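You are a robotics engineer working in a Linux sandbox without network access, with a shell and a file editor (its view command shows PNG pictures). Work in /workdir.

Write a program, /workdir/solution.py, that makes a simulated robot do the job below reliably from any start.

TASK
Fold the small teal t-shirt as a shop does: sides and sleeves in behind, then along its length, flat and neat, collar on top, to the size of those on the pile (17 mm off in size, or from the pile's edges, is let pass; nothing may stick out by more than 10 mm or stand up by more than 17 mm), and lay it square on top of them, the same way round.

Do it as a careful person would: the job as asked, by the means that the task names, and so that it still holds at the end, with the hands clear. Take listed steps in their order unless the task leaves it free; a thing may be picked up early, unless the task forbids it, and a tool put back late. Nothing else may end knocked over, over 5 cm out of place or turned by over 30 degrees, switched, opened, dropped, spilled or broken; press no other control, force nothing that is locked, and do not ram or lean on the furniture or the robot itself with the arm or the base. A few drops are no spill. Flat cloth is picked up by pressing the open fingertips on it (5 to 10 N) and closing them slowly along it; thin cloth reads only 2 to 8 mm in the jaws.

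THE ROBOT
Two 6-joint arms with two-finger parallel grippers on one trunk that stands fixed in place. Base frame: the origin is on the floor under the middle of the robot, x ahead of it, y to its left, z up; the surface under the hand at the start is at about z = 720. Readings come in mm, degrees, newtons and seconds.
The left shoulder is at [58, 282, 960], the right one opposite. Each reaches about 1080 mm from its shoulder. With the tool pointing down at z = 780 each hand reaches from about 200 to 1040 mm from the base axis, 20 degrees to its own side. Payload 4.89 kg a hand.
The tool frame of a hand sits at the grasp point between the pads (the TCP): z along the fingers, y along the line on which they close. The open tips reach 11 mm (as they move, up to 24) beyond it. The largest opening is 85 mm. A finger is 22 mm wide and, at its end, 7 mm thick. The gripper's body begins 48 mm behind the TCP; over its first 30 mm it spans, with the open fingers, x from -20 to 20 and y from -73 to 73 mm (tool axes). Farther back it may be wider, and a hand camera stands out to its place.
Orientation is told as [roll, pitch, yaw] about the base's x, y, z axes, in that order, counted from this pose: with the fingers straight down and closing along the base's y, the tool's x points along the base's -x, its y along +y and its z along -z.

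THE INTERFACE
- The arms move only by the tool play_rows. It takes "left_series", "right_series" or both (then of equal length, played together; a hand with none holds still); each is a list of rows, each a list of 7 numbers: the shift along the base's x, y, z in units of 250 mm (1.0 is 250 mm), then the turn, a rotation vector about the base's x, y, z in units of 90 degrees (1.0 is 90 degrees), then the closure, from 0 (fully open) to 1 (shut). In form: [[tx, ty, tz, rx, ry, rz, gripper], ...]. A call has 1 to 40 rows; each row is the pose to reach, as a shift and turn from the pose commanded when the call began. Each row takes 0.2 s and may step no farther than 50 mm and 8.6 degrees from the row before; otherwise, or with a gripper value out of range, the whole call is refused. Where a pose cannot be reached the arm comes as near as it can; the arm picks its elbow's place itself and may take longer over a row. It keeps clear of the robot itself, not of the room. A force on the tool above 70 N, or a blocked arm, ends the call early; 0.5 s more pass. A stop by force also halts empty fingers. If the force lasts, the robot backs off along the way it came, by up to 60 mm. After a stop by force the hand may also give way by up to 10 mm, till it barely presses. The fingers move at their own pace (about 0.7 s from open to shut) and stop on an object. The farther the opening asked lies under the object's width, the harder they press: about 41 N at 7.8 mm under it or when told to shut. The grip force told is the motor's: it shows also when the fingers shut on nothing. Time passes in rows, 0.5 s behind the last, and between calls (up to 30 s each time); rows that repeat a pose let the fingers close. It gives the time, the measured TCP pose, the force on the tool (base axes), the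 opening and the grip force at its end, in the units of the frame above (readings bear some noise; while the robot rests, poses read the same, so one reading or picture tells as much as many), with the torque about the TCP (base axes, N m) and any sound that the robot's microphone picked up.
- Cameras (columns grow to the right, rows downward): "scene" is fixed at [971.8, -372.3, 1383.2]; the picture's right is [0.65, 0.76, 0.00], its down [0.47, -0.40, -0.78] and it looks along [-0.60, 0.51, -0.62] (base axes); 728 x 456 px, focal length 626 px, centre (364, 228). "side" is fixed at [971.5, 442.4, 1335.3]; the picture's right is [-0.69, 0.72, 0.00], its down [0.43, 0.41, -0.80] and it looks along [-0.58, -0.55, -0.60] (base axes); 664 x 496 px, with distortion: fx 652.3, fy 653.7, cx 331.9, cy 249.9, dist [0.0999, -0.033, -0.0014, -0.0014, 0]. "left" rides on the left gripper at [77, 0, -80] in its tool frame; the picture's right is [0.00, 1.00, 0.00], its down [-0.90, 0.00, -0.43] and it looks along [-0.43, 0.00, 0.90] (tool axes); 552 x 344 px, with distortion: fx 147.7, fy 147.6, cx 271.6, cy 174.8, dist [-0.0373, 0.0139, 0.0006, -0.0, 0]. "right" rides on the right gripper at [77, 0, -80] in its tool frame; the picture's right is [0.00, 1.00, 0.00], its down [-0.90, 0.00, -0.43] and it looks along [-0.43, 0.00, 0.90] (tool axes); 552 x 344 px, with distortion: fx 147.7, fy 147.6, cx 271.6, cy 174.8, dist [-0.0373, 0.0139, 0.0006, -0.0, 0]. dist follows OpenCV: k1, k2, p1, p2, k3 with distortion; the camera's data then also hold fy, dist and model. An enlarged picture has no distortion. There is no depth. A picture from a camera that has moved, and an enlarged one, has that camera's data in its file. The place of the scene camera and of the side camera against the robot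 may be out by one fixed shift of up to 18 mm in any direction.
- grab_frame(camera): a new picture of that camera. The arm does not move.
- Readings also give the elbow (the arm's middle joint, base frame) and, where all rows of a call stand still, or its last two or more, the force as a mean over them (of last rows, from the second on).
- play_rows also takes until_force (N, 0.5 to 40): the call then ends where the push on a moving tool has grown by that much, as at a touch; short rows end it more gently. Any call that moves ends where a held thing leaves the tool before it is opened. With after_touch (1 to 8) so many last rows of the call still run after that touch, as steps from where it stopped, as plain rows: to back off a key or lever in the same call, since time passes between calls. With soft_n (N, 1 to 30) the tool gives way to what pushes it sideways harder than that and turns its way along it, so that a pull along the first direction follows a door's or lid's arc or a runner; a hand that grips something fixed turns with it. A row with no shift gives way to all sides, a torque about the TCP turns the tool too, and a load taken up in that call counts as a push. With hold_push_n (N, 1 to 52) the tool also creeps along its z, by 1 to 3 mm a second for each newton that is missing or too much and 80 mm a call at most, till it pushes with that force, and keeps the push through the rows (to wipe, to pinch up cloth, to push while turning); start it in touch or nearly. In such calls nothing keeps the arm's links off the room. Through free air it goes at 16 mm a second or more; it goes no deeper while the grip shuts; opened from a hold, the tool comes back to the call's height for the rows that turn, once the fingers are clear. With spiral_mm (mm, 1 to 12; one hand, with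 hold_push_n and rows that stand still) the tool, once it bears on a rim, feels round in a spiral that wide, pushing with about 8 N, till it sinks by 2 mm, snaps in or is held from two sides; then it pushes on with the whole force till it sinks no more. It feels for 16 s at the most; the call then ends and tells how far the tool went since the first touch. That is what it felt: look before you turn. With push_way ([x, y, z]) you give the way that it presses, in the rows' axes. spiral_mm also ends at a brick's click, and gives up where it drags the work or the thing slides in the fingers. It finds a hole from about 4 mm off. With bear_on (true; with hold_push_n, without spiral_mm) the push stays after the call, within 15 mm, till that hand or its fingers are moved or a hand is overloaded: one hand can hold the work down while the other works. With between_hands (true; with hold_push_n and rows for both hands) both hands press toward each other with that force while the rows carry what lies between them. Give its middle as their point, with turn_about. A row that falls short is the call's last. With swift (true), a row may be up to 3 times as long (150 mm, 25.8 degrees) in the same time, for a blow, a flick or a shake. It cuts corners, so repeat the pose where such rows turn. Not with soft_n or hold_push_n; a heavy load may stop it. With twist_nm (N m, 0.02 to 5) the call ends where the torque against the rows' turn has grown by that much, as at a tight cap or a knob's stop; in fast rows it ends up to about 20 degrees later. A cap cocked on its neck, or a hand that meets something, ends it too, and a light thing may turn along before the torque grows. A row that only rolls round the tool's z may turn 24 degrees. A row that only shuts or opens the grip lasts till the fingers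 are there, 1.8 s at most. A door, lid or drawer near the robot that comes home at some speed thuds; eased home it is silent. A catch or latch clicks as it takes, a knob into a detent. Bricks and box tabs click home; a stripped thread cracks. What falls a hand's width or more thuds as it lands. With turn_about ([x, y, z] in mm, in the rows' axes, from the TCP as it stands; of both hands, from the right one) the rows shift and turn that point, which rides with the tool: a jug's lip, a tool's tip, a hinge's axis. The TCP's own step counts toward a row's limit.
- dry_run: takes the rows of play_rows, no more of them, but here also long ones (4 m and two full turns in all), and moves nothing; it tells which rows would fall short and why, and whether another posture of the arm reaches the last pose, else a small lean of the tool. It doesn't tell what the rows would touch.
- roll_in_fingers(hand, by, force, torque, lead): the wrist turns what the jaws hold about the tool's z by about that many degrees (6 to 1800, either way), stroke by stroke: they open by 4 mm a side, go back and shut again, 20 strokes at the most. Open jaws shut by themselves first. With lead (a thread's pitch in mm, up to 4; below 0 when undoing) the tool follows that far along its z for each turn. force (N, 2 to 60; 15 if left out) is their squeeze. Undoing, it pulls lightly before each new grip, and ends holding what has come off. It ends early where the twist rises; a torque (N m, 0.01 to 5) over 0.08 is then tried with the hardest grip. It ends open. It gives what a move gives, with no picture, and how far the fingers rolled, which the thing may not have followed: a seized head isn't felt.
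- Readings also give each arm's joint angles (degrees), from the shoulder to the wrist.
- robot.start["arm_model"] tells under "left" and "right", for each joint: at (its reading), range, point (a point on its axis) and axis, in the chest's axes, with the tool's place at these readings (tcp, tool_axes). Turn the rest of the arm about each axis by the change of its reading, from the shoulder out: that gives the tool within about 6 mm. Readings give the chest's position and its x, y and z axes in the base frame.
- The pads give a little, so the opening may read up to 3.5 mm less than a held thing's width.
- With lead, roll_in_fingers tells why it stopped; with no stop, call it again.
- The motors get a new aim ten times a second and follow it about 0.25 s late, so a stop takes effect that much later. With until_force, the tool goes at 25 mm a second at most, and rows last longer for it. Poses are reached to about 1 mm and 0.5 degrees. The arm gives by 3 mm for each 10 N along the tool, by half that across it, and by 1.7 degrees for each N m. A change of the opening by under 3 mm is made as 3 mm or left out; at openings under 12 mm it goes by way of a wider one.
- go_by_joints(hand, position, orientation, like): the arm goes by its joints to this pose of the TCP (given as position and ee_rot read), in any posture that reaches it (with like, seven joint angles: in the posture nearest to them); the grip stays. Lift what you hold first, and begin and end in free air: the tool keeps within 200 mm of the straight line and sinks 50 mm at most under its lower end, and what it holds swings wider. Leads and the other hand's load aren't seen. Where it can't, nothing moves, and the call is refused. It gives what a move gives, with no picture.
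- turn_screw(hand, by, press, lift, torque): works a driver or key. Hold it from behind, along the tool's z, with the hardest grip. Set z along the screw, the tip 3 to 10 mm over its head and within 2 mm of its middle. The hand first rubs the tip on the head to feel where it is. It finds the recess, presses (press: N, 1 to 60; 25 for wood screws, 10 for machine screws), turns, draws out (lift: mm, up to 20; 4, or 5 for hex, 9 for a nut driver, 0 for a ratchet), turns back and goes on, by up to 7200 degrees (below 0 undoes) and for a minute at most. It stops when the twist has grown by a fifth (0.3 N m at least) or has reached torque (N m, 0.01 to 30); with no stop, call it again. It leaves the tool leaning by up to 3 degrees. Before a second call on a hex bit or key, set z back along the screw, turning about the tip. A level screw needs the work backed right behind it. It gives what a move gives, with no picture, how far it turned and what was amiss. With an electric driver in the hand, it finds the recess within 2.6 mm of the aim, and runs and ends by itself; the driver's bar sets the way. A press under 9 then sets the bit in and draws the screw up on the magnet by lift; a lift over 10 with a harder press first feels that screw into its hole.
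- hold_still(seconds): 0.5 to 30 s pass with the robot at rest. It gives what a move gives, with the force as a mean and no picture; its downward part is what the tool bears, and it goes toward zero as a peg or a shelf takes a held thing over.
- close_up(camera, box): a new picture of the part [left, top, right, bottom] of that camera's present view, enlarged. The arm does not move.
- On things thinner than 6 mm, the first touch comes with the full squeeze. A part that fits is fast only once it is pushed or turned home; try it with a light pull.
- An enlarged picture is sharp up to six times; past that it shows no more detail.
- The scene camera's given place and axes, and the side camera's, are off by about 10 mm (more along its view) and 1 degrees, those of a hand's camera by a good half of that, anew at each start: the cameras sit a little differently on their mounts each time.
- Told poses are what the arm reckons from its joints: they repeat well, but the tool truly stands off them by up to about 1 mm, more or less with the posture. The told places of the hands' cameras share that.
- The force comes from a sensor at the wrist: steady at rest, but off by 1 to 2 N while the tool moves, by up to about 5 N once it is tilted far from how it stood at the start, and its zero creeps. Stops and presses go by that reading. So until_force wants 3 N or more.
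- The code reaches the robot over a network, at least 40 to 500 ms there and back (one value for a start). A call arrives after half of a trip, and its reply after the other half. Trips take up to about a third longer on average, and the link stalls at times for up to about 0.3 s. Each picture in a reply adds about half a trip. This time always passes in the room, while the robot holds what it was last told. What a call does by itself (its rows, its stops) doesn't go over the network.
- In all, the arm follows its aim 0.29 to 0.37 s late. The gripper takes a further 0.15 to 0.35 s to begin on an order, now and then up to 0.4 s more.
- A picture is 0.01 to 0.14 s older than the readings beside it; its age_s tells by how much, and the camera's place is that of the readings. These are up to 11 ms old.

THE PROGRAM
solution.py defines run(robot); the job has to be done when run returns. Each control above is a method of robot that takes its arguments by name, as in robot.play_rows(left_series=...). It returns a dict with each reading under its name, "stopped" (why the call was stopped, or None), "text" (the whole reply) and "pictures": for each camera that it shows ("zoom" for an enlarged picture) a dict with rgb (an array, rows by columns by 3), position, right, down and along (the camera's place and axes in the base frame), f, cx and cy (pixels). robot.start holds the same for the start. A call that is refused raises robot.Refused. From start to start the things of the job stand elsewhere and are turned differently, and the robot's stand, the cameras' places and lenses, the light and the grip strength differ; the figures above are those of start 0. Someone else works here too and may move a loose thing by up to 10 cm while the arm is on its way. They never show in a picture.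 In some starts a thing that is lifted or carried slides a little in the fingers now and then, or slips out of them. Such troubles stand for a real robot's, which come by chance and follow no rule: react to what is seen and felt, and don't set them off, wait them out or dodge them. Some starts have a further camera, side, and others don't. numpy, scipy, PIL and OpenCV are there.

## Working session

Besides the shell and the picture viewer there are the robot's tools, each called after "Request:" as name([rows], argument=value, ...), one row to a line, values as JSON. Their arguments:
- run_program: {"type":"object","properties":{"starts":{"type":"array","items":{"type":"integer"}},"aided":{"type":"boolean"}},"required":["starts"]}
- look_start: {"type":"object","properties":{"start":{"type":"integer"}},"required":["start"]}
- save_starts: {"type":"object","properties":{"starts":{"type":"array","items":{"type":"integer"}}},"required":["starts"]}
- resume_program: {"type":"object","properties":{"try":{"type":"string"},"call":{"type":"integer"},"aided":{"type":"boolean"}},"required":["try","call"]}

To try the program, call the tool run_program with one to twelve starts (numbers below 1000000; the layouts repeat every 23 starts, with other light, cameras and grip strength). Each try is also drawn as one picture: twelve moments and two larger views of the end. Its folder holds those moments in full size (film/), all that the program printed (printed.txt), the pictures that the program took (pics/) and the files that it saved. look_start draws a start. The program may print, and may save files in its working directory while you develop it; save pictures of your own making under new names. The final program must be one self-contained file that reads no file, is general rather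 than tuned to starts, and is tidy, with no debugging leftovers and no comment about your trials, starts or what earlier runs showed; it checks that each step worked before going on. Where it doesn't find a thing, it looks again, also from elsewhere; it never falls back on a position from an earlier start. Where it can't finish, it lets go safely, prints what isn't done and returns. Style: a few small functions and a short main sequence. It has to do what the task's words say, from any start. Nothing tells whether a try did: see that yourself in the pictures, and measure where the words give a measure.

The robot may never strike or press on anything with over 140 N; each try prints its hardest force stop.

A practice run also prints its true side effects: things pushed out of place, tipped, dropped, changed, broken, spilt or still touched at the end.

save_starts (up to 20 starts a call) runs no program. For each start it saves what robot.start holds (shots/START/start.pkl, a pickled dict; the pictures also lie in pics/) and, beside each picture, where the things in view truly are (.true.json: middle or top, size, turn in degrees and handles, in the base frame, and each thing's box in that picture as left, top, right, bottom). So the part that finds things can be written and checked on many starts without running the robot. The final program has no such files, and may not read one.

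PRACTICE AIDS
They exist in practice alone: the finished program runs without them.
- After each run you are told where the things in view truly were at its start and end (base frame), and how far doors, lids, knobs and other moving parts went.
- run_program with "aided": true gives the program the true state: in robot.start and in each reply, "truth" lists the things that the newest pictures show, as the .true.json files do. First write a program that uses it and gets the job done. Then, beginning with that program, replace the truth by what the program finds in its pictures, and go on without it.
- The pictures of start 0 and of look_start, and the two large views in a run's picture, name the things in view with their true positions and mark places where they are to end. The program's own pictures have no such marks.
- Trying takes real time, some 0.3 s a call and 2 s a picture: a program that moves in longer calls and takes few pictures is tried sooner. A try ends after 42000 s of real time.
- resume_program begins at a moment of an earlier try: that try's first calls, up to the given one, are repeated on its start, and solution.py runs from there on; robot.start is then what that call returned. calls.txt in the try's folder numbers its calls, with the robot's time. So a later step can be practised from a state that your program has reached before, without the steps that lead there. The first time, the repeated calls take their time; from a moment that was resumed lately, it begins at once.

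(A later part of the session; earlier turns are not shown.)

Request:
run_program(starts=[179,202,128,151,107,135,96,101,76,86,67,60], aided=true)

```text
start 179: the program ran to its end; ended at 312 s after 141 calls; force stops 0; side effects: none; picture: runs/026_start179/film.png
truly, at the start (base frame, mm): small teal t-shirt middle [471.0, -440.0, 746.0], its own corners (two of the hem, then the upper outer ends) [[472.0, -459.0, 721.0], [510.0, -404.0, 721.0], [533.0, -369.0, 725.0], [432.0, -531.0, 721.0]], the middle of its top edge [575.0, -391.0, 721.0], 24% lying open; folded t-shirt middle [316.0, -627.0, 772.0], turned -134.0 degrees; folded t-shirt middle [318.0, -627.0, 751.0], turned -133.0 degrees; folded t-shirt middle [316.0, -635.0, 730.0], turned -135.0 degrees; raised panel middle [658.0, 14.0, 729.0], turned -135.0 degrees; raised panel middle [723.0, -51.0, 729.0], turned -135.0 degrees; walnut peg middle [759.0, -160.0, 737.0], turned -135.0 degrees; walnut peg middle [792.0, -127.0, 737.0], turned -135.0 degrees
truly, at the end (base frame, mm): small teal t-shirt middle [310.0, -571.0, 793.0], its own corners (two of the hem, then the upper outer ends) [[402.0, -551.0, 739.0], [325.0, -649.0, 788.0], [331.0, -623.0, 794.0], [380.0, -609.0, 783.0]], the middle of its top edge [344.0, -674.0, 784.0], 30% lying open; folded t-shirt middle [308.0, -591.0, 772.0], turned -135.0 degrees; folded t-shirt middle [309.0, -591.0, 751.0], turned -134.0 degrees; walnut peg middle [825.0, -94.0, 737.0], turned -135.0 degrees; walnut peg middle [792.0, -127.0, 737.0], turned -135.0 degrees; walnut peg middle [860.0, -130.0, 737.0], turned -135.0 degrees; walnut peg middle [827.0, -162.0, 737.0], turned -135.0 degrees; walnut peg middle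 [759.0, -160.0, 737.0], turned -135.0 degrees; folded t-shirt middle [307.0, -599.0, 730.0], turned -136.0 degrees; peg holder middle [810.0, -145.0, 729.0], turned -135.0 degrees; walnut peg middle [795.0, -195.0, 737.0], turned -135.0 degrees; raised panel middle [723.0, -51.0, 729.0], turned -135.0 degrees; raised panel middle [658.0, 14.0, 729.0], turned -135.0 degrees

start 202: the program ran to its end; ended at 311 s after 139 calls; force stops 0; side effects: none; picture: runs/026_start202/film.png
truly, at the start (base frame, mm): small teal t-shirt middle [471.0, -440.0, 746.0], its own corners (two of the hem, then the upper outer ends) [[472.0, -459.0, 721.0], [510.0, -404.0, 721.0], [533.0, -369.0, 725.0], [432.0, -531.0, 721.0]], the middle of its top edge [575.0, -391.0, 721.0], 24% lying open; folded t-shirt middle [316.0, -627.0, 772.0], turned -134.0 degrees; raised panel middle [658.0, 14.0, 729.0], turned -135.0 degrees; folded t-shirt middle [318.0, -627.0, 751.0], turned -133.0 degrees; raised panel middle [723.0, -51.0, 729.0], turned -135.0 degrees; folded t-shirt middle [316.0, -635.0, 730.0], turned -135.0 degrees; walnut peg middle [759.0, -160.0, 737.0], turned -135.0 degrees; walnut peg middle [792.0, -127.0, 737.0], turned -135.0 degrees; walnut peg middle [825.0, -94.0, 737.0], turned -135.0 degrees; walnut peg middle [795.0, -195.0, 737.0], turned -135.0 degrees; peg holder middle [810.0, -145.0, 729.0], turned -135.0 degrees; walnut peg middle [827.0, -162.0, 737.0], turned -135.0 degrees; walnut peg middle [860.0, -130.0, 737.0], turned -135.0 degrees
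truly, at the end (base frame, mm): small teal t-shirt middle [296.0, -572.0, 794.0], its own corners (two of the hem, then the upper outer ends) [[404.0, -577.0, 787.0], [292.0, -672.0, 786.0], [323.0, -593.0, 787.0], [333.0, -611.0, 793.0]], the middle of its top edge [353.0, -685.0, 784.0], 31% lying open; folded t-shirt middle [307.0, -588.0, 772.0], turned -134.0 degrees; folded t-shirt middle [309.0, -589.0, 751.0], turned -133.0 degrees; walnut peg middle [825.0, -94.0, 737.0], turned -135.0 degrees; walnut peg middle [792.0, -127.0, 737.0], turned -135.0 degrees; walnut peg middle [860.0, -130.0, 737.0], turned -135.0 degrees; walnut peg middle [827.0, -162.0, 737.0], turned -135.0 degrees; walnut peg middle [759.0, -160.0, 737.0], turned -135.0 degrees; folded t-shirt middle [306.0, -597.0, 730.0], turned -136.0 degrees; peg holder middle [810.0, -145.0, 729.0], turned -135.0 degrees; walnut peg middle [795.0, -195.0, 737.0], turned -135.0 degrees; raised panel middle [723.0, -51.0, 729.0], turned -135.0 degrees; raised panel middle [658.0, 14.0, 729.0], turned -135.0 degrees

start 128: the program ran to its end; ended at 332 s after 144 calls; force stops 0; side effects: none; picture: runs/026_start128/film.png
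truly, at the start (base frame, mm): small teal t-shirt middle [784.0, 91.0, 746.0], its own corners (two of the hem, then the upper outer ends) [[801.0, 82.0, 721.0], [775.0, 144.0, 721.0], [758.0, 182.0, 725.0], [840.0, 9.0, 721.0]], the middle of its top edge [799.0, 205.0, 721.0], 24% lying open; folded t-shirt middle [807.0, -228.0, 772.0], turned -59.0 degrees; folded t-shirt middle [805.0, -233.0, 751.0], turned -58.0 degrees; folded t-shirt middle [814.0, -235.0, 730.0], turned -61.0 degrees; raised panel middle [655.0, 525.0, 729.0], turned -90.0 degrees
truly, at the end (base frame, mm): small teal t-shirt middle [801.0, -207.0, 794.0], its own corners (two of the hem, then the upper outer ends) [[859.0, -103.0, 788.0], [920.0, -208.0, 790.0], [811.0, -153.0, 791.0], [849.0, -258.0, 797.0]], the middle of its top edge [891.0, -140.0, 784.0], 28% lying open; folded t-shirt middle [808.0, -203.0, 772.0], turned -59.0 degrees; folded t-shirt middle [806.0, -208.0, 751.0], turned -58.0 degrees; walnut peg middle [850.0, 520.0, 737.0], turned -90.0 degrees; walnut peg middle [900.0, 566.0, 737.0], turned -90.0 degrees; folded t-shirt middle [814.0, -210.0, 730.0], turned -61.0 degrees; walnut peg middle [900.0, 520.0, 737.0], turned -90.0 degrees; walnut peg middle [850.0, 474.0, 737.0], turned -90.0 degrees; peg holder middle [875.0, 520.0, 729.0], turned -90.0 degrees; walnut peg middle [900.0, 474.0, 737.0], turned -90.0 degrees; raised panel middle [747.0, 525.0, 729.0], turned -90.0 degrees; raised panel middle [655.0, 525.0, 729.0], turned -90.0 degrees

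start 151: the program ran to its end; ended at 362 s after 164 calls; force stops 0; side effects: none; picture: runs/026_start151/film.png
truly, at the start (base frame, mm): small teal t-shirt middle [784.0, 91.0, 746.0], its own corners (two of the hem, then the upper outer ends) [[801.0, 82.0, 721.0], [775.0, 144.0, 721.0], [758.0, 182.0, 725.0], [840.0, 9.0, 721.0]], the middle of its top edge [799.0, 205.0, 721.0], 24% lying open; folded t-shirt middle [807.0, -228.0, 772.0], turned -59.0 degrees; folded t-shirt middle [805.0, -233.0, 751.0], turned -58.0 degrees; folded t-shirt middle [814.0, -235.0, 730.0], turned -61.0 degrees; raised panel middle [655.0, 525.0, 729.0], turned -90.0 degrees; raised panel middle [747.0, 525.0, 729.0], turned -90.0 degrees; walnut peg middle [850.0, 474.0, 737.0], turned -90.0 degrees
truly, at the end (base frame, mm): small teal t-shirt middle [798.0, -200.0, 795.0], its own corners (two of the hem, then the upper outer ends) [[838.0, -91.0, 788.0], [903.0, -211.0, 789.0], [858.0, -163.0, 793.0], [837.0, -162.0, 790.0]], the middle of its top edge [888.0, -142.0, 784.0], 28% lying open; folded t-shirt middle [807.0, -196.0, 772.0], turned -59.0 degrees; folded t-shirt middle [805.0, -201.0, 751.0], turned -58.0 degrees; walnut peg middle [850.0, 566.0, 737.0], turned -90.0 degrees; walnut peg middle [850.0, 520.0, 737.0], turned -90.0 degrees; folded t-shirt middle [814.0, -203.0, 730.0], turned -61.0 degrees; walnut peg middle [900.0, 566.0, 737.0], turned -90.0 degrees; walnut peg middle [900.0, 520.0, 737.0], turned -90.0 degrees; walnut peg middle [850.0, 474.0, 737.0], turned -90.0 degrees; peg holder middle [875.0, 520.0, 729.0], turned -90.0 degrees; walnut peg middle [900.0, 474.0, 737.0], turned -90.0 degrees; raised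 panel middle [747.0, 525.0, 729.0], turned -90.0 degrees; raised panel middle [655.0, 525.0, 729.0], turned -90.0 degrees

start 107: the program ran to its end; ended at 388 s after 174 calls; force stops 0; side effects: none; picture: runs/026_start107/film.png
truly, at the start (base frame, mm): small teal t-shirt middle [719.0, 147.0, 746.0], its own corners (two of the hem, then the upper outer ends) [[738.0, 148.0, 721.0], [683.0, 187.0, 721.0], [649.0, 211.0, 725.0], [810.0, 107.0, 721.0]], the middle of its top edge [672.0, 252.0, 721.0], 24% lying open; folded t-shirt middle [707.0, -79.0, 772.0], turned -57.0 degrees; folded t-shirt middle [704.0, -84.0, 751.0], turned -56.0 degrees; raised panel middle [505.0, 625.0, 729.0], turned -90.0 degrees; folded t-shirt middle [713.0, -86.0, 730.0], turned -59.0 degrees; raised panel middle [597.0, 625.0, 729.0], turned -90.0 degrees; walnut peg middle [700.0, 574.0, 737.0], turned -90.0 degrees; walnut peg middle [700.0, 620.0, 737.0], turned -90.0 degrees; walnut peg middle [750.0, 574.0, 737.0], turned -90.0 degrees; walnut peg middle [700.0, 666.0, 737.0], turned -90.0 degrees; peg holder middle [725.0, 620.0, 729.0], turned -90.0 degrees; walnut peg middle [750.0, 620.0, 737.0], turned -90.0 degrees; walnut peg middle [750.0, 666.0, 737.0], turned -90.0 degrees
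truly, at the end (base frame, mm): small teal t-shirt middle [701.0, -51.0, 794.0], its own corners (two of the hem, then the upper outer ends) [[773.0, 6.0, 789.0], [814.0, -56.0, 790.0], [785.0, -63.0, 793.0], [741.0, -11.0, 806.0]], the middle of its top edge [798.0, 1.0, 784.0], 28% lying open; folded t-shirt middle [709.0, -42.0, 772.0], turned -60.0 degrees; folded t-shirt middle [707.0, -47.0, 751.0], turned -59.0 degrees; walnut peg middle [700.0, 666.0, 737.0], turned -90.0 degrees; walnut peg middle [700.0, 620.0, 737.0], turned -90.0 degrees; walnut peg middle [750.0, 666.0, 737.0], turned -90.0 degrees; walnut peg middle [750.0, 620.0, 737.0], turned -90.0 degrees; folded t-shirt middle [716.0, -50.0, 730.0], turned -62.0 degrees; walnut peg middle [700.0, 574.0, 737.0], turned -90.0 degrees; peg holder middle [725.0, 620.0, 729.0], turned -90.0 degrees; walnut peg middle [750.0, 574.0, 737.0], turned -90.0 degrees; raised panel middle [597.0, 625.0, 729.0], turned -90.0 degrees; raised panel middle [505.0, 625.0, 729.0], turned -90.0 degrees

start 135: the program ran to its end; ended at 291 s after 140 calls; force stops 0; side effects: none; picture: runs/026_start135/film.png
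truly, at the start (base frame, mm): small teal t-shirt middle [731.0, 65.0, 746.0], its own corners (two of the hem, then the upper outer ends) [[750.0, 61.0, 721.0], [708.0, 113.0, 721.0], [682.0, 146.0, 725.0], [807.0, 1.0, 721.0]], the middle of its top edge [715.0, 179.0, 721.0], 24% lying open; raised panel middle [605.0, 525.0, 729.0], turned -90.0 degrees; raised panel middle [697.0, 525.0, 729.0], turned -90.0 degrees; walnut peg middle [800.0, 474.0, 737.0], turned -90.0 degrees; walnut peg middle [800.0, 520.0, 737.0], turned -90.0 degrees; walnut peg middle [850.0, 474.0, 737.0], turned -90.0 degrees; walnut peg middle [800.0, 566.0, 737.0], turned -90.0 degrees; peg holder middle [825.0, 520.0, 729.0], turned -90.0 degrees; walnut peg middle [850.0, 520.0, 737.0], turned -90.0 degrees; folded t-shirt middle [767.0, -172.0, 772.0], turned -102.0 degrees; folded t-shirt middle [764.0, -179.0, 751.0], turned -101.0 degrees; folded t-shirt middle [769.0, -184.0, 730.0], turned -103.0 degrees
truly, at the end (base frame, mm): small teal t-shirt middle [756.0, -168.0, 797.0], its own corners (two of the hem, then the upper outer ends) [[854.0, -162.0, 788.0], [820.0, -214.0, 787.0], [780.0, -167.0, 791.0], [783.0, -229.0, 809.0]], the middle of its top edge [868.0, -194.0, 784.0], 26% lying open; folded t-shirt middle [767.0, -172.0, 772.0], turned -102.0 degrees; folded t-shirt middle [764.0, -179.0, 751.0], turned -101.0 degrees; walnut peg middle [800.0, 566.0, 737.0], turned -90.0 degrees; walnut peg middle [800.0, 520.0, 737.0], turned -90.0 degrees; walnut peg middle [850.0, 566.0, 737.0], turned -90.0 degrees; folded t-shirt middle [769.0, -184.0, 730.0], turned -103.0 degrees; walnut peg middle [850.0, 520.0, 737.0], turned -90.0 degrees; walnut peg middle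 [800.0, 474.0, 737.0], turned -90.0 degrees; peg holder middle [825.0, 520.0, 729.0], turned -90.0 degrees; walnut peg middle [850.0, 474.0, 737.0], turned -90.0 degrees; raised panel middle [697.0, 525.0, 729.0], turned -90.0 degrees; raised panel middle [605.0, 525.0, 729.0], turned -90.0 degrees

start 96: the program ran to its end; ended at 331 s after 134 calls; force stops 0; side effects: none; picture: runs/026_start96/film.png
truly, at the start (base frame, mm): small teal t-shirt middle [733.0, -87.0, 746.0], its own corners (two of the hem, then the upper outer ends) [[749.0, -97.0, 721.0], [727.0, -34.0, 721.0], [712.0, 6.0, 725.0], [784.0, -172.0, 721.0]], the middle of its top edge [755.0, 26.0, 721.0], 24% lying open; folded t-shirt middle [757.0, -342.0, 772.0], turned -96.0 degrees; folded t-shirt middle [755.0, -346.0, 751.0], turned -95.0 degrees; folded t-shirt middle [761.0, -354.0, 730.0], turned -97.0 degrees; raised panel middle [605.0, 375.0, 729.0], turned -90.0 degrees; walnut peg middle [800.0, 324.0, 737.0], turned -90.0 degrees; raised panel middle [697.0, 375.0, 729.0], turned -90.0 degrees; walnut peg middle [800.0, 370.0, 737.0], turned -90.0 degrees; walnut peg middle [850.0, 324.0, 737.0], turned -90.0 degrees; peg holder middle [825.0, 370.0, 729.0], turned -90.0 degrees; walnut peg middle [850.0, 370.0, 737.0], turned -90.0 degrees; walnut peg middle [800.0, 416.0, 737.0], turned -90.0 degrees; walnut peg middle [850.0, 416.0, 737.0], turned -90.0 degrees
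truly, at the end (base frame, mm): small teal t-shirt middle [750.0, -343.0, 795.0], its own corners (two of the hem, then the upper outer ends) [[854.0, -326.0, 787.0], [815.0, -413.0, 786.0], [804.0, -298.0, 794.0], [805.0, -374.0, 803.0]], the middle of its top edge [863.0, -362.0, 784.0], 27% lying open; folded t-shirt middle [757.0, -342.0, 772.0], turned -96.0 degrees; folded t-shirt middle [755.0, -346.0, 751.0], turned -95.0 degrees; walnut peg middle [800.0, 416.0, 737.0], turned -90.0 degrees; walnut peg middle [800.0, 370.0, 737.0], turned -90.0 degrees; walnut peg middle [850.0, 416.0, 737.0], turned -90.0 degrees; folded t-shirt middle [761.0, -354.0, 730.0], turned -97.0 degrees; walnut peg middle [850.0, 370.0, 737.0], turned -90.0 degrees; walnut peg middle [800.0, 324.0, 737.0], turned -90.0 degrees; peg holder middle [825.0, 370.0, 729.0], turned -90.0 degrees; walnut peg middle [850.0, 324.0, 737.0], turned -90.0 degrees; raised panel middle [697.0, 375.0, 729.0], turned -90.0 degrees; raised panel middle [605.0, 375.0, 729.0], turned -90.0 degrees

start 101: the program ran to its end; ended at 406 s after 158 calls; force stops 0; side effects: none; picture: runs/026_start101/film.png
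truly, at the start (base frame, mm): small teal t-shirt middle [805.0, 252.0, 746.0], its own corners (two of the hem, then the upper outer ends) [[819.0, 239.0, 721.0], [811.0, 306.0, 721.0], [805.0, 347.0, 725.0], [836.0, 158.0, 721.0]], the middle of its top edge [851.0, 358.0, 721.0], 24% lying open; folded t-shirt middle [824.0, -130.0, 772.0], turned -79.0 degrees; walnut peg middle [800.0, 574.0, 737.0], turned -90.0 degrees; raised panel middle [605.0, 625.0, 729.0], turned -90.0 degrees; folded t-shirt middle [824.0, -125.0, 751.0], turned -78.0 degrees; raised panel middle [697.0, 625.0, 729.0], turned -90.0 degrees; walnut peg middle [850.0, 574.0, 737.0], turned -90.0 degrees; walnut peg middle [800.0, 620.0, 737.0], turned -90.0 degrees; folded t-shirt middle [831.0, -130.0, 730.0], turned -81.0 degrees; peg holder middle [825.0, 620.0, 729.0], turned -90.0 degrees; walnut peg middle [850.0, 620.0, 737.0], turned -90.0 degrees; walnut peg middle [800.0, 666.0, 737.0], turned -90.0 degrees; walnut peg middle [850.0, 666.0, 737.0], turned -90.0 degrees
truly, at the end (base frame, mm): small teal t-shirt middle [898.0, 274.0, 732.0], its own corners (two of the hem, then the upper outer ends) [[834.0, 511.0, 732.0], [851.0, 399.0, 729.0], [886.0, 83.0, 739.0], [1024.0, 332.0, 725.0]], the middle of its top edge [869.0, 168.0, 725.0], 38% lying open; folded t-shirt middle [824.0, -130.0, 772.0], turned -79.0 degrees; folded t-shirt middle [823.0, -126.0, 751.0], turned -78.0 degrees; walnut peg middle [800.0, 666.0, 737.0], turned -90.0 degrees; walnut peg middle [800.0, 620.0, 737.0], turned -90.0 degrees; walnut peg middle [850.0, 666.0, 737.0], turned -90.0 degrees; walnut peg middle [850.0, 620.0, 737.0], turned -90.0 degrees; walnut peg middle [800.0, 574.0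, 737.0], turned -90.0 degrees; folded t-shirt middle [830.0, -130.0, 730.0], turned -81.0 degrees; peg holder middle [825.0, 620.0, 729.0], turned -90.0 degrees; walnut peg middle [850.0, 574.0, 737.0], turned -90.0 degrees; raised panel middle [697.0, 625.0, 729.0], turned -90.0 degrees; raised panel middle [605.0, 625.0, 729.0], turned -90.0 degrees

start 76: the program ran to its end; ended at 297 s after 137 calls; force stops 0; side effects: none; picture: runs/026_start76/film.png
truly, at the start (base frame, mm): small teal t-shirt middle [811.0, 45.0, 746.0], its own corners (two of the hem, then the upper outer ends) [[828.0, 36.0, 721.0], [802.0, 98.0, 721.0], [785.0, 137.0, 725.0], [866.0, -37.0, 721.0]], the middle of its top edge [827.0, 159.0, 721.0], 24% lying open; raised panel middle [605.0, 475.0, 729.0], turned -90.0 degrees; folded t-shirt middle [842.0, -223.0, 772.0], turned -81.0 degrees; folded t-shirt middle [842.0, -218.0, 751.0], turned -80.0 degrees; raised panel middle [697.0, 475.0, 729.0], turned -90.0 degrees; folded t-shirt middle [849.0, -222.0, 730.0], turned -83.0 degrees
truly, at the end (base frame, mm): small teal t-shirt middle [833.0, -222.0, 793.0], its own corners (two of the hem, then the upper outer ends) [[926.0, -101.0, 784.0], [926.0, -245.0, 794.0], [899.0, -235.0, 789.0], [877.0, -276.0, 797.0]], the middle of its top edge [943.0, -198.0, 784.0], 30% lying open; folded t-shirt middle [842.0, -223.0, 772.0], turned -81.0 degrees; folded t-shirt middle [842.0, -218.0, 751.0], turned -80.0 degrees; walnut peg middle [800.0, 470.0, 737.0], turned -90.0 degrees; walnut peg middle [850.0, 516.0, 737.0], turned -90.0 degrees; walnut peg middle [850.0, 470.0, 737.0], turned -90.0 degrees; walnut peg middle [800.0, 424.0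, 737.0], turned -90.0 degrees; folded t-shirt middle [849.0, -222.0, 730.0], turned -83.0 degrees; peg holder middle [825.0, 470.0, 729.0], turned -90.0 degrees; walnut peg middle [850.0, 424.0, 737.0], turned -90.0 degrees; raised panel middle [697.0, 475.0, 729.0], turned -90.0 degrees; raised panel middle [605.0, 475.0, 729.0], turned -90.0 degrees

start 86: the program ran to its end; ended at 272 s after 130 calls; force stops 0; side effects: none; picture: runs/026_start86/film.png
truly, at the start (base frame, mm): small teal t-shirt middle [595.0, -114.0, 746.0], its own corners (two of the hem, then the upper outer ends) [[614.0, -119.0, 721.0], [573.0, -65.0, 721.0], [547.0, -32.0, 725.0], [670.0, -179.0, 721.0]], the middle of its top edge [581.0, 0.0, 721.0], 24% lying open; folded t-shirt middle [639.0, -384.0, 772.0], turned -117.0 degrees; folded t-shirt middle [635.0, -379.0, 751.0], turned -116.0 degrees; folded t-shirt middle [638.0, -387.0, 730.0], turned -118.0 degrees; walnut peg middle [650.0, 274.0, 737.0], turned -90.0 degrees; walnut peg middle [700.0, 274.0, 737.0], turned -90.0 degrees; walnut peg middle [650.0, 320.0, 737.0], turned -90.0 degrees; raised panel middle [547.0, 325.0, 729.0], turned -90.0 degrees; raised panel middle [455.0, 325.0, 729.0], turned -90.0 degrees; walnut peg middle [700.0, 320.0, 737.0], turned -90.0 degrees; peg holder middle [675.0, 320.0, 729.0], turned -90.0 degrees; walnut peg middle [650.0, 366.0, 737.0], turned -90.0 degrees
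truly, at the end (base frame, mm): small teal t-shirt middle [634.0, -384.0, 795.0], its own corners (two of the hem, then the upper outer ends) [[724.0, -413.0, 788.0], [695.0, -448.0, 789.0], [696.0, -353.0, 796.0], [690.0, -409.0, 799.0]], the middle of its top edge [733.0, -444.0, 784.0], 27% lying open; folded t-shirt middle [639.0, -384.0, 772.0], turned -117.0 degrees; folded t-shirt middle [635.0, -379.0, 751.0], turned -116.0 degrees; walnut peg middle [650.0, 366.0, 737.0], turned -90.0 degrees; walnut peg middle [650.0, 320.0, 737.0], turned -90.0 degrees; walnut peg middle [700.0, 366.0, 737.0], turned -90.0 degrees; folded t-shirt middle [638.0, -387.0, 730.0], turned -118.0 degrees; walnut peg middle [700.0, 320.0, 737.0], turned -90.0 degrees; walnut peg middle [650.0, 274.0, 737.0], turned -90.0 degrees; peg holder middle [675.0, 320.0, 729.0], turned -90.0 degrees; walnut peg middle [700.0, 274.0, 737.0], turned -90.0 degrees; raised panel middle [547.0, 325.0, 729.0], turned -90.0 degrees; raised panel middle [455.0, 325.0, 729.0], turned -90.0 degrees

start 67: the program ran to its end; ended at 280 s after 133 calls; force stops 0; side effects: none; picture: runs/026_start67/film.png
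truly, at the start (base frame, mm): small teal t-shirt middle [659.0, -21.0, 746.0], its own corners (two of the hem, then the upper outer ends) [[675.0, -33.0, 721.0], [658.0, 32.0, 721.0], [647.0, 73.0, 725.0], [702.0, -111.0, 721.0]], the middle of its top edge [692.0, 89.0, 721.0], 24% lying open; folded t-shirt middle [650.0, -293.0, 772.0], turned -90.0 degrees; folded t-shirt middle [651.0, -292.0, 751.0], turned -88.0 degrees; folded t-shirt middle [655.0, -299.0, 730.0], turned -91.0 degrees; walnut peg middle [650.0, 374.0, 737.0], turned -90.0 degrees; walnut peg middle [700.0, 374.0, 737.0], turned -90.0 degrees; walnut peg middle [650.0, 420.0, 737.0], turned -90.0 degrees; raised panel middle [547.0, 425.0, 729.0], turned -90.0 degrees; walnut peg middle [700.0, 420.0, 737.0], turned -90.0 degrees; peg holder middle [675.0, 420.0, 729.0], turned -90.0 degrees; raised panel middle [455.0, 425.0, 729.0], turned -90.0 degrees; walnut peg middle [650.0, 466.0, 737.0], turned -90.0 degrees; walnut peg middle [700.0, 466.0, 737.0], turned -90.0 degrees
truly, at the end (base frame, mm): small teal t-shirt middle [644.0, -299.0, 796.0], its own corners (two of the hem, then the upper outer ends) [[745.0, -270.0, 787.0], [731.0, -315.0, 794.0], [686.0, -234.0, 794.0], [690.0, -326.0, 802.0]], the middle of its top edge [761.0, -310.0, 784.0], 26% lying open; folded t-shirt middle [650.0, -293.0, 772.0], turned -90.0 degrees; folded t-shirt middle [651.0, -292.0, 751.0], turned -88.0 degrees; walnut peg middle [650.0, 466.0, 737.0], turned -90.0 degrees; walnut peg middle [650.0, 420.0, 737.0], turned -90.0 degrees; walnut peg middle [700.0, 466.0, 737.0], turned -90.0 degrees; folded t-shirt middle [655.0, -299.0, 730.0], turned -91.0 degrees; walnut peg middle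 [700.0, 420.0, 737.0], turned -90.0 degrees; walnut peg middle [650.0, 374.0, 737.0], turned -90.0 degrees; peg holder middle [675.0, 420.0, 729.0], turned -90.0 degrees; walnut peg middle [700.0, 374.0, 737.0], turned -90.0 degrees; raised panel middle [547.0, 425.0, 729.0], turned -90.0 degrees; raised panel middle [455.0, 425.0, 729.0], turned -90.0 degrees

start 60: the program ran to its end; ended at 293 s after 134 calls; force stops 0; side effects: none; picture: runs/026_start60/film.png
truly, at the start (base frame, mm): small teal t-shirt middle [685.0, 25.0, 746.0], its own corners (two of the hem, then the upper outer ends) [[704.0, 21.0, 721.0], [662.0, 73.0, 721.0], [636.0, 106.0, 725.0], [761.0, -39.0, 721.0]], the middle of its top edge [670.0, 139.0, 721.0], 24% lying open; folded t-shirt middle [573.0, -240.0, 772.0], turned -80.0 degrees; folded t-shirt middle [574.0, -235.0, 751.0], turned -79.0 degrees; folded t-shirt middle [581.0, -240.0, 730.0], turned -82.0 degrees; walnut peg middle [650.0, 474.0, 737.0], turned -90.0 degrees; walnut peg middle [700.0, 474.0, 737.0], turned -90.0 degrees; raised panel middle [547.0, 525.0, 729.0], turned -90.0 degrees; raised panel middle [455.0, 525.0, 729.0], turned -90.0 degrees; walnut peg middle [650.0, 520.0, 737.0], turned -90.0 degrees; peg holder middle [675.0, 520.0, 729.0], turned -90.0 degrees; walnut peg middle [700.0, 520.0, 737.0], turned -90.0 degrees; walnut peg middle [650.0, 566.0, 737.0], turned -90.0 degrees; walnut peg middle [700.0, 566.0, 737.0], turned -90.0 degrees
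truly, at the end (base frame, mm): small teal t-shirt middle [563.0, -241.0, 795.0], its own corners (two of the hem, then the upper outer ends) [[638.0, -186.0, 787.0], [650.0, -264.0, 787.0], [604.0, -182.0, 795.0], [611.0, -281.0, 803.0]], the middle of its top edge [680.0, -226.0, 784.0], 29% lying open; folded t-shirt middle [573.0, -240.0, 772.0], turned -81.0 degrees; folded t-shirt middle [574.0, -235.0, 751.0], turned -79.0 degrees; walnut peg middle [650.0, 520.0, 737.0], turned -90.0 degrees; walnut peg middle [650.0, 474.0, 737.0], turned -90.0 degrees; walnut peg middle [700.0, 566.0, 737.0], turned -90.0 degrees; walnut peg middle [700.0, 520.0, 737.0], turned -90.0 degrees; walnut peg middle [700.0, 474.0, 737.0], turned -90.0 degrees; folded t-shirt middle [581.0, -240.0, 730.0], turned -82.0 degrees; peg holder middle [675.0, 520.0, 729.0], turned -90.0 degrees; raised panel middle [547.0, 525.0, 729.0], turned -90.0 degrees; raised panel middle [455.0, 525.0, 729.0], turned -90.0 degrees
```

```bash
cd /workdir/dev; python3 end.py 026 | cut -c1-200; python3 lf.py 026 | sed 's/\.0 / /g'; grep -H PRINT ../runs/026_*/log.txt | cut -c9-; grep -H Traceback ../runs/026_*/log.txt
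```

```text
s60  size 233 x 191 | near   0 far   4 left   2 right  -0 | L [2 2 2 4 2] R [-8 -6 -2  0 -2] shoulders 110 111 hem (77 43)(74 -34) neck (110 -3) top 34
s67  size 230 x 175 | near  -4 far   6 left -16 right   2 | L [-14 -16 -16 -16 -18] R [-8 -8 -4 -2  4] shoulders 108 109 hem (99 23)(84 -21) neck (114 -16) top 36
s76  size 230 x 203 | near  -4 far   4 left  16 right  -2 | L [-2  8 12 18 18] R [-4 -6 -4 -2 -2] shoulders 109 105 hem (106 108)(84 -33) neck (108 10) top 29
s86  size 225 x 180 | near  -4 far  -0 left -12 right   2 | L [-10 -12 -14 -14 -14] R [-10 -10  -4   2   4] shoulders 113 107 hem (91 10)(79 -33) neck (112 -13) top 33
s96  size 224 x 182 | near  -6 far   2 left  -6 right  -2 | L [-10 -12 -10  -6  -4] R [-12 -10  -8   0   0] shoulders 104 108 hem (100 28)(69 -62) neck (113 -6) top 33
101 no end ['PRINT Beginning anew: the shirt does not lie flat', 'PRINT Beginning anew: the shirt slipped from the fingers', 'PRINT Not done: the right hand does not reach the cloth']
s107 size 225 x 199 | near  -0 far  -4 left  -0 right  10 | L [ 2  0  0 -2 -6] R [-8 -2  4 10 12] shoulders 103 105 hem (82 10)(86 -63) neck (101 -6) top 32
s128 size 226 x 192 | near  -4 far   2 left   2 right   0 | L [-6 -8  0  2  4] R [-12  -8   0   2   0] shoulders 110 109 hem (99 59)(96 -62) neck (107 11) top 30
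s135 size 229 x 179 | near   0 far  -0 left  -2 right  -8 | L [  0  -2  -4 -10 -12] R [-24 -22 -14  -8  -8] shoulders 109 102 hem (87 26)(63 -31) neck (107 -3) top 40
s151 size 230 x 194 | near  -2 far   4 left   4 right   0 | L [ 0 -2  2  6  0] R [-10  -4  -2   2   0] shoulders 112 116 hem (85 75)(78 -61) neck (101 5) top 34
s179 size 237 x 229 | near   6 far   2 left  32 right   8 | L [ 8 16 34 24 14] R [-24 -20  -6   8   2] shoulders 109  89 hem (46 94)(57 -29) neck (89 -34) top 37
s202 size 243 x 209 | near  10 far   4 left  16 right   4 | L [10 16 16 10  6] R [-12  -6   2   4   6] shoulders 108  96 hem (66 75)(50 -70) neck (104 -38) top 37
026  60 yaw -91 89 slant -9 30 | aim-neck 217 far-neck 212 far-aim  -5 len 227 drag 0 hand  94 hem [78 85] [15  6] -> [81 85] [5 3] neck 63
026  67 yaw -90 90 slant -9 24 | aim-neck 216 far-neck 209 far-aim  -8 len 221 drag 1 hand 100 hem [76 95] [12  5] -> [77 95] [4 4] neck 74
026  76 yaw -78 72 slant -33 46 | aim-neck 214 far-neck 203 far-aim -11 len 220 drag 3 hand  26 hem [16  9] [30  6] -> [-15   9] [5 6] neck 2
026  86 yaw -86 94 slant -9 9 | aim-neck 214 far-neck 209 far-aim  -6 len 222 drag 0 hand  14 hem [-12   3] [22 31] -> [-7  0] [ 1 10] neck -12
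026  96 yaw -60 59 slant -34 40 | aim-neck 217 far-neck 207 far-aim -10 len 216 drag 3 hand  50 hem [34 59] [15 13] -> [34 60] [15 15] neck 26
026 107 yaw -91 58 slant -9 38 | aim-neck 214 far-neck 202 far-aim -12 len 216 drag 0 hand  42 hem [34 23] [13  9] -> [36 22] [10  7] neck 22
026 128 yaw -71 48 slant -43 43 | aim-neck 216 far-neck 200 far-aim -16 len 214 drag 1 hand  11 hem [-12  -7] [22 19] -> [-22 -16] [-19   7] neck -15
026 135 yaw -90 60 slant -15 42 | aim-neck 204 far-neck 198 far-aim  -6 len 218 drag 0 hand  -6 hem [-22  22] [14 10] -> [-11  24] [-2 10] neck -15
026 151 yaw -54 51 slant -38 43 | aim-neck 211 far-neck 203 far-aim  -8 len 218 drag 3 hand  36 hem [21 15] [19  5] -> [20 15] [16  6] neck 12
026 179 yaw -32 88 slant -34 10 | aim-neck 176 far-neck 163 far-aim -13 len 214 drag None hand -29 hem [-51 -44] [-18   6] -> [-47 -26] [-22 -17] neck -11
026 202 yaw -47 88 slant -41 9 | aim-neck 157 far-neck 143 far-aim -14 len 212 drag 0 hand -31 hem [-49 -51] [11 33] -> [-42 -33] [-22 -24] neck -4
026_start101/log.txt:PRINT Beginning anew: the shirt does not lie flat
026_start101/log.txt:PRINT Beginning anew: the shirt slipped from the fingers
026_start101/log.txt:PRINT Not done: the right hand does not reach the cloth
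026_start179/log.txt:PRINT Not done: the shirt lies on the pile, but is off the pile's size or edges
026_start202/log.txt:PRINT Not done: the shirt lies on the pile, but is off the pile's size or edges
```

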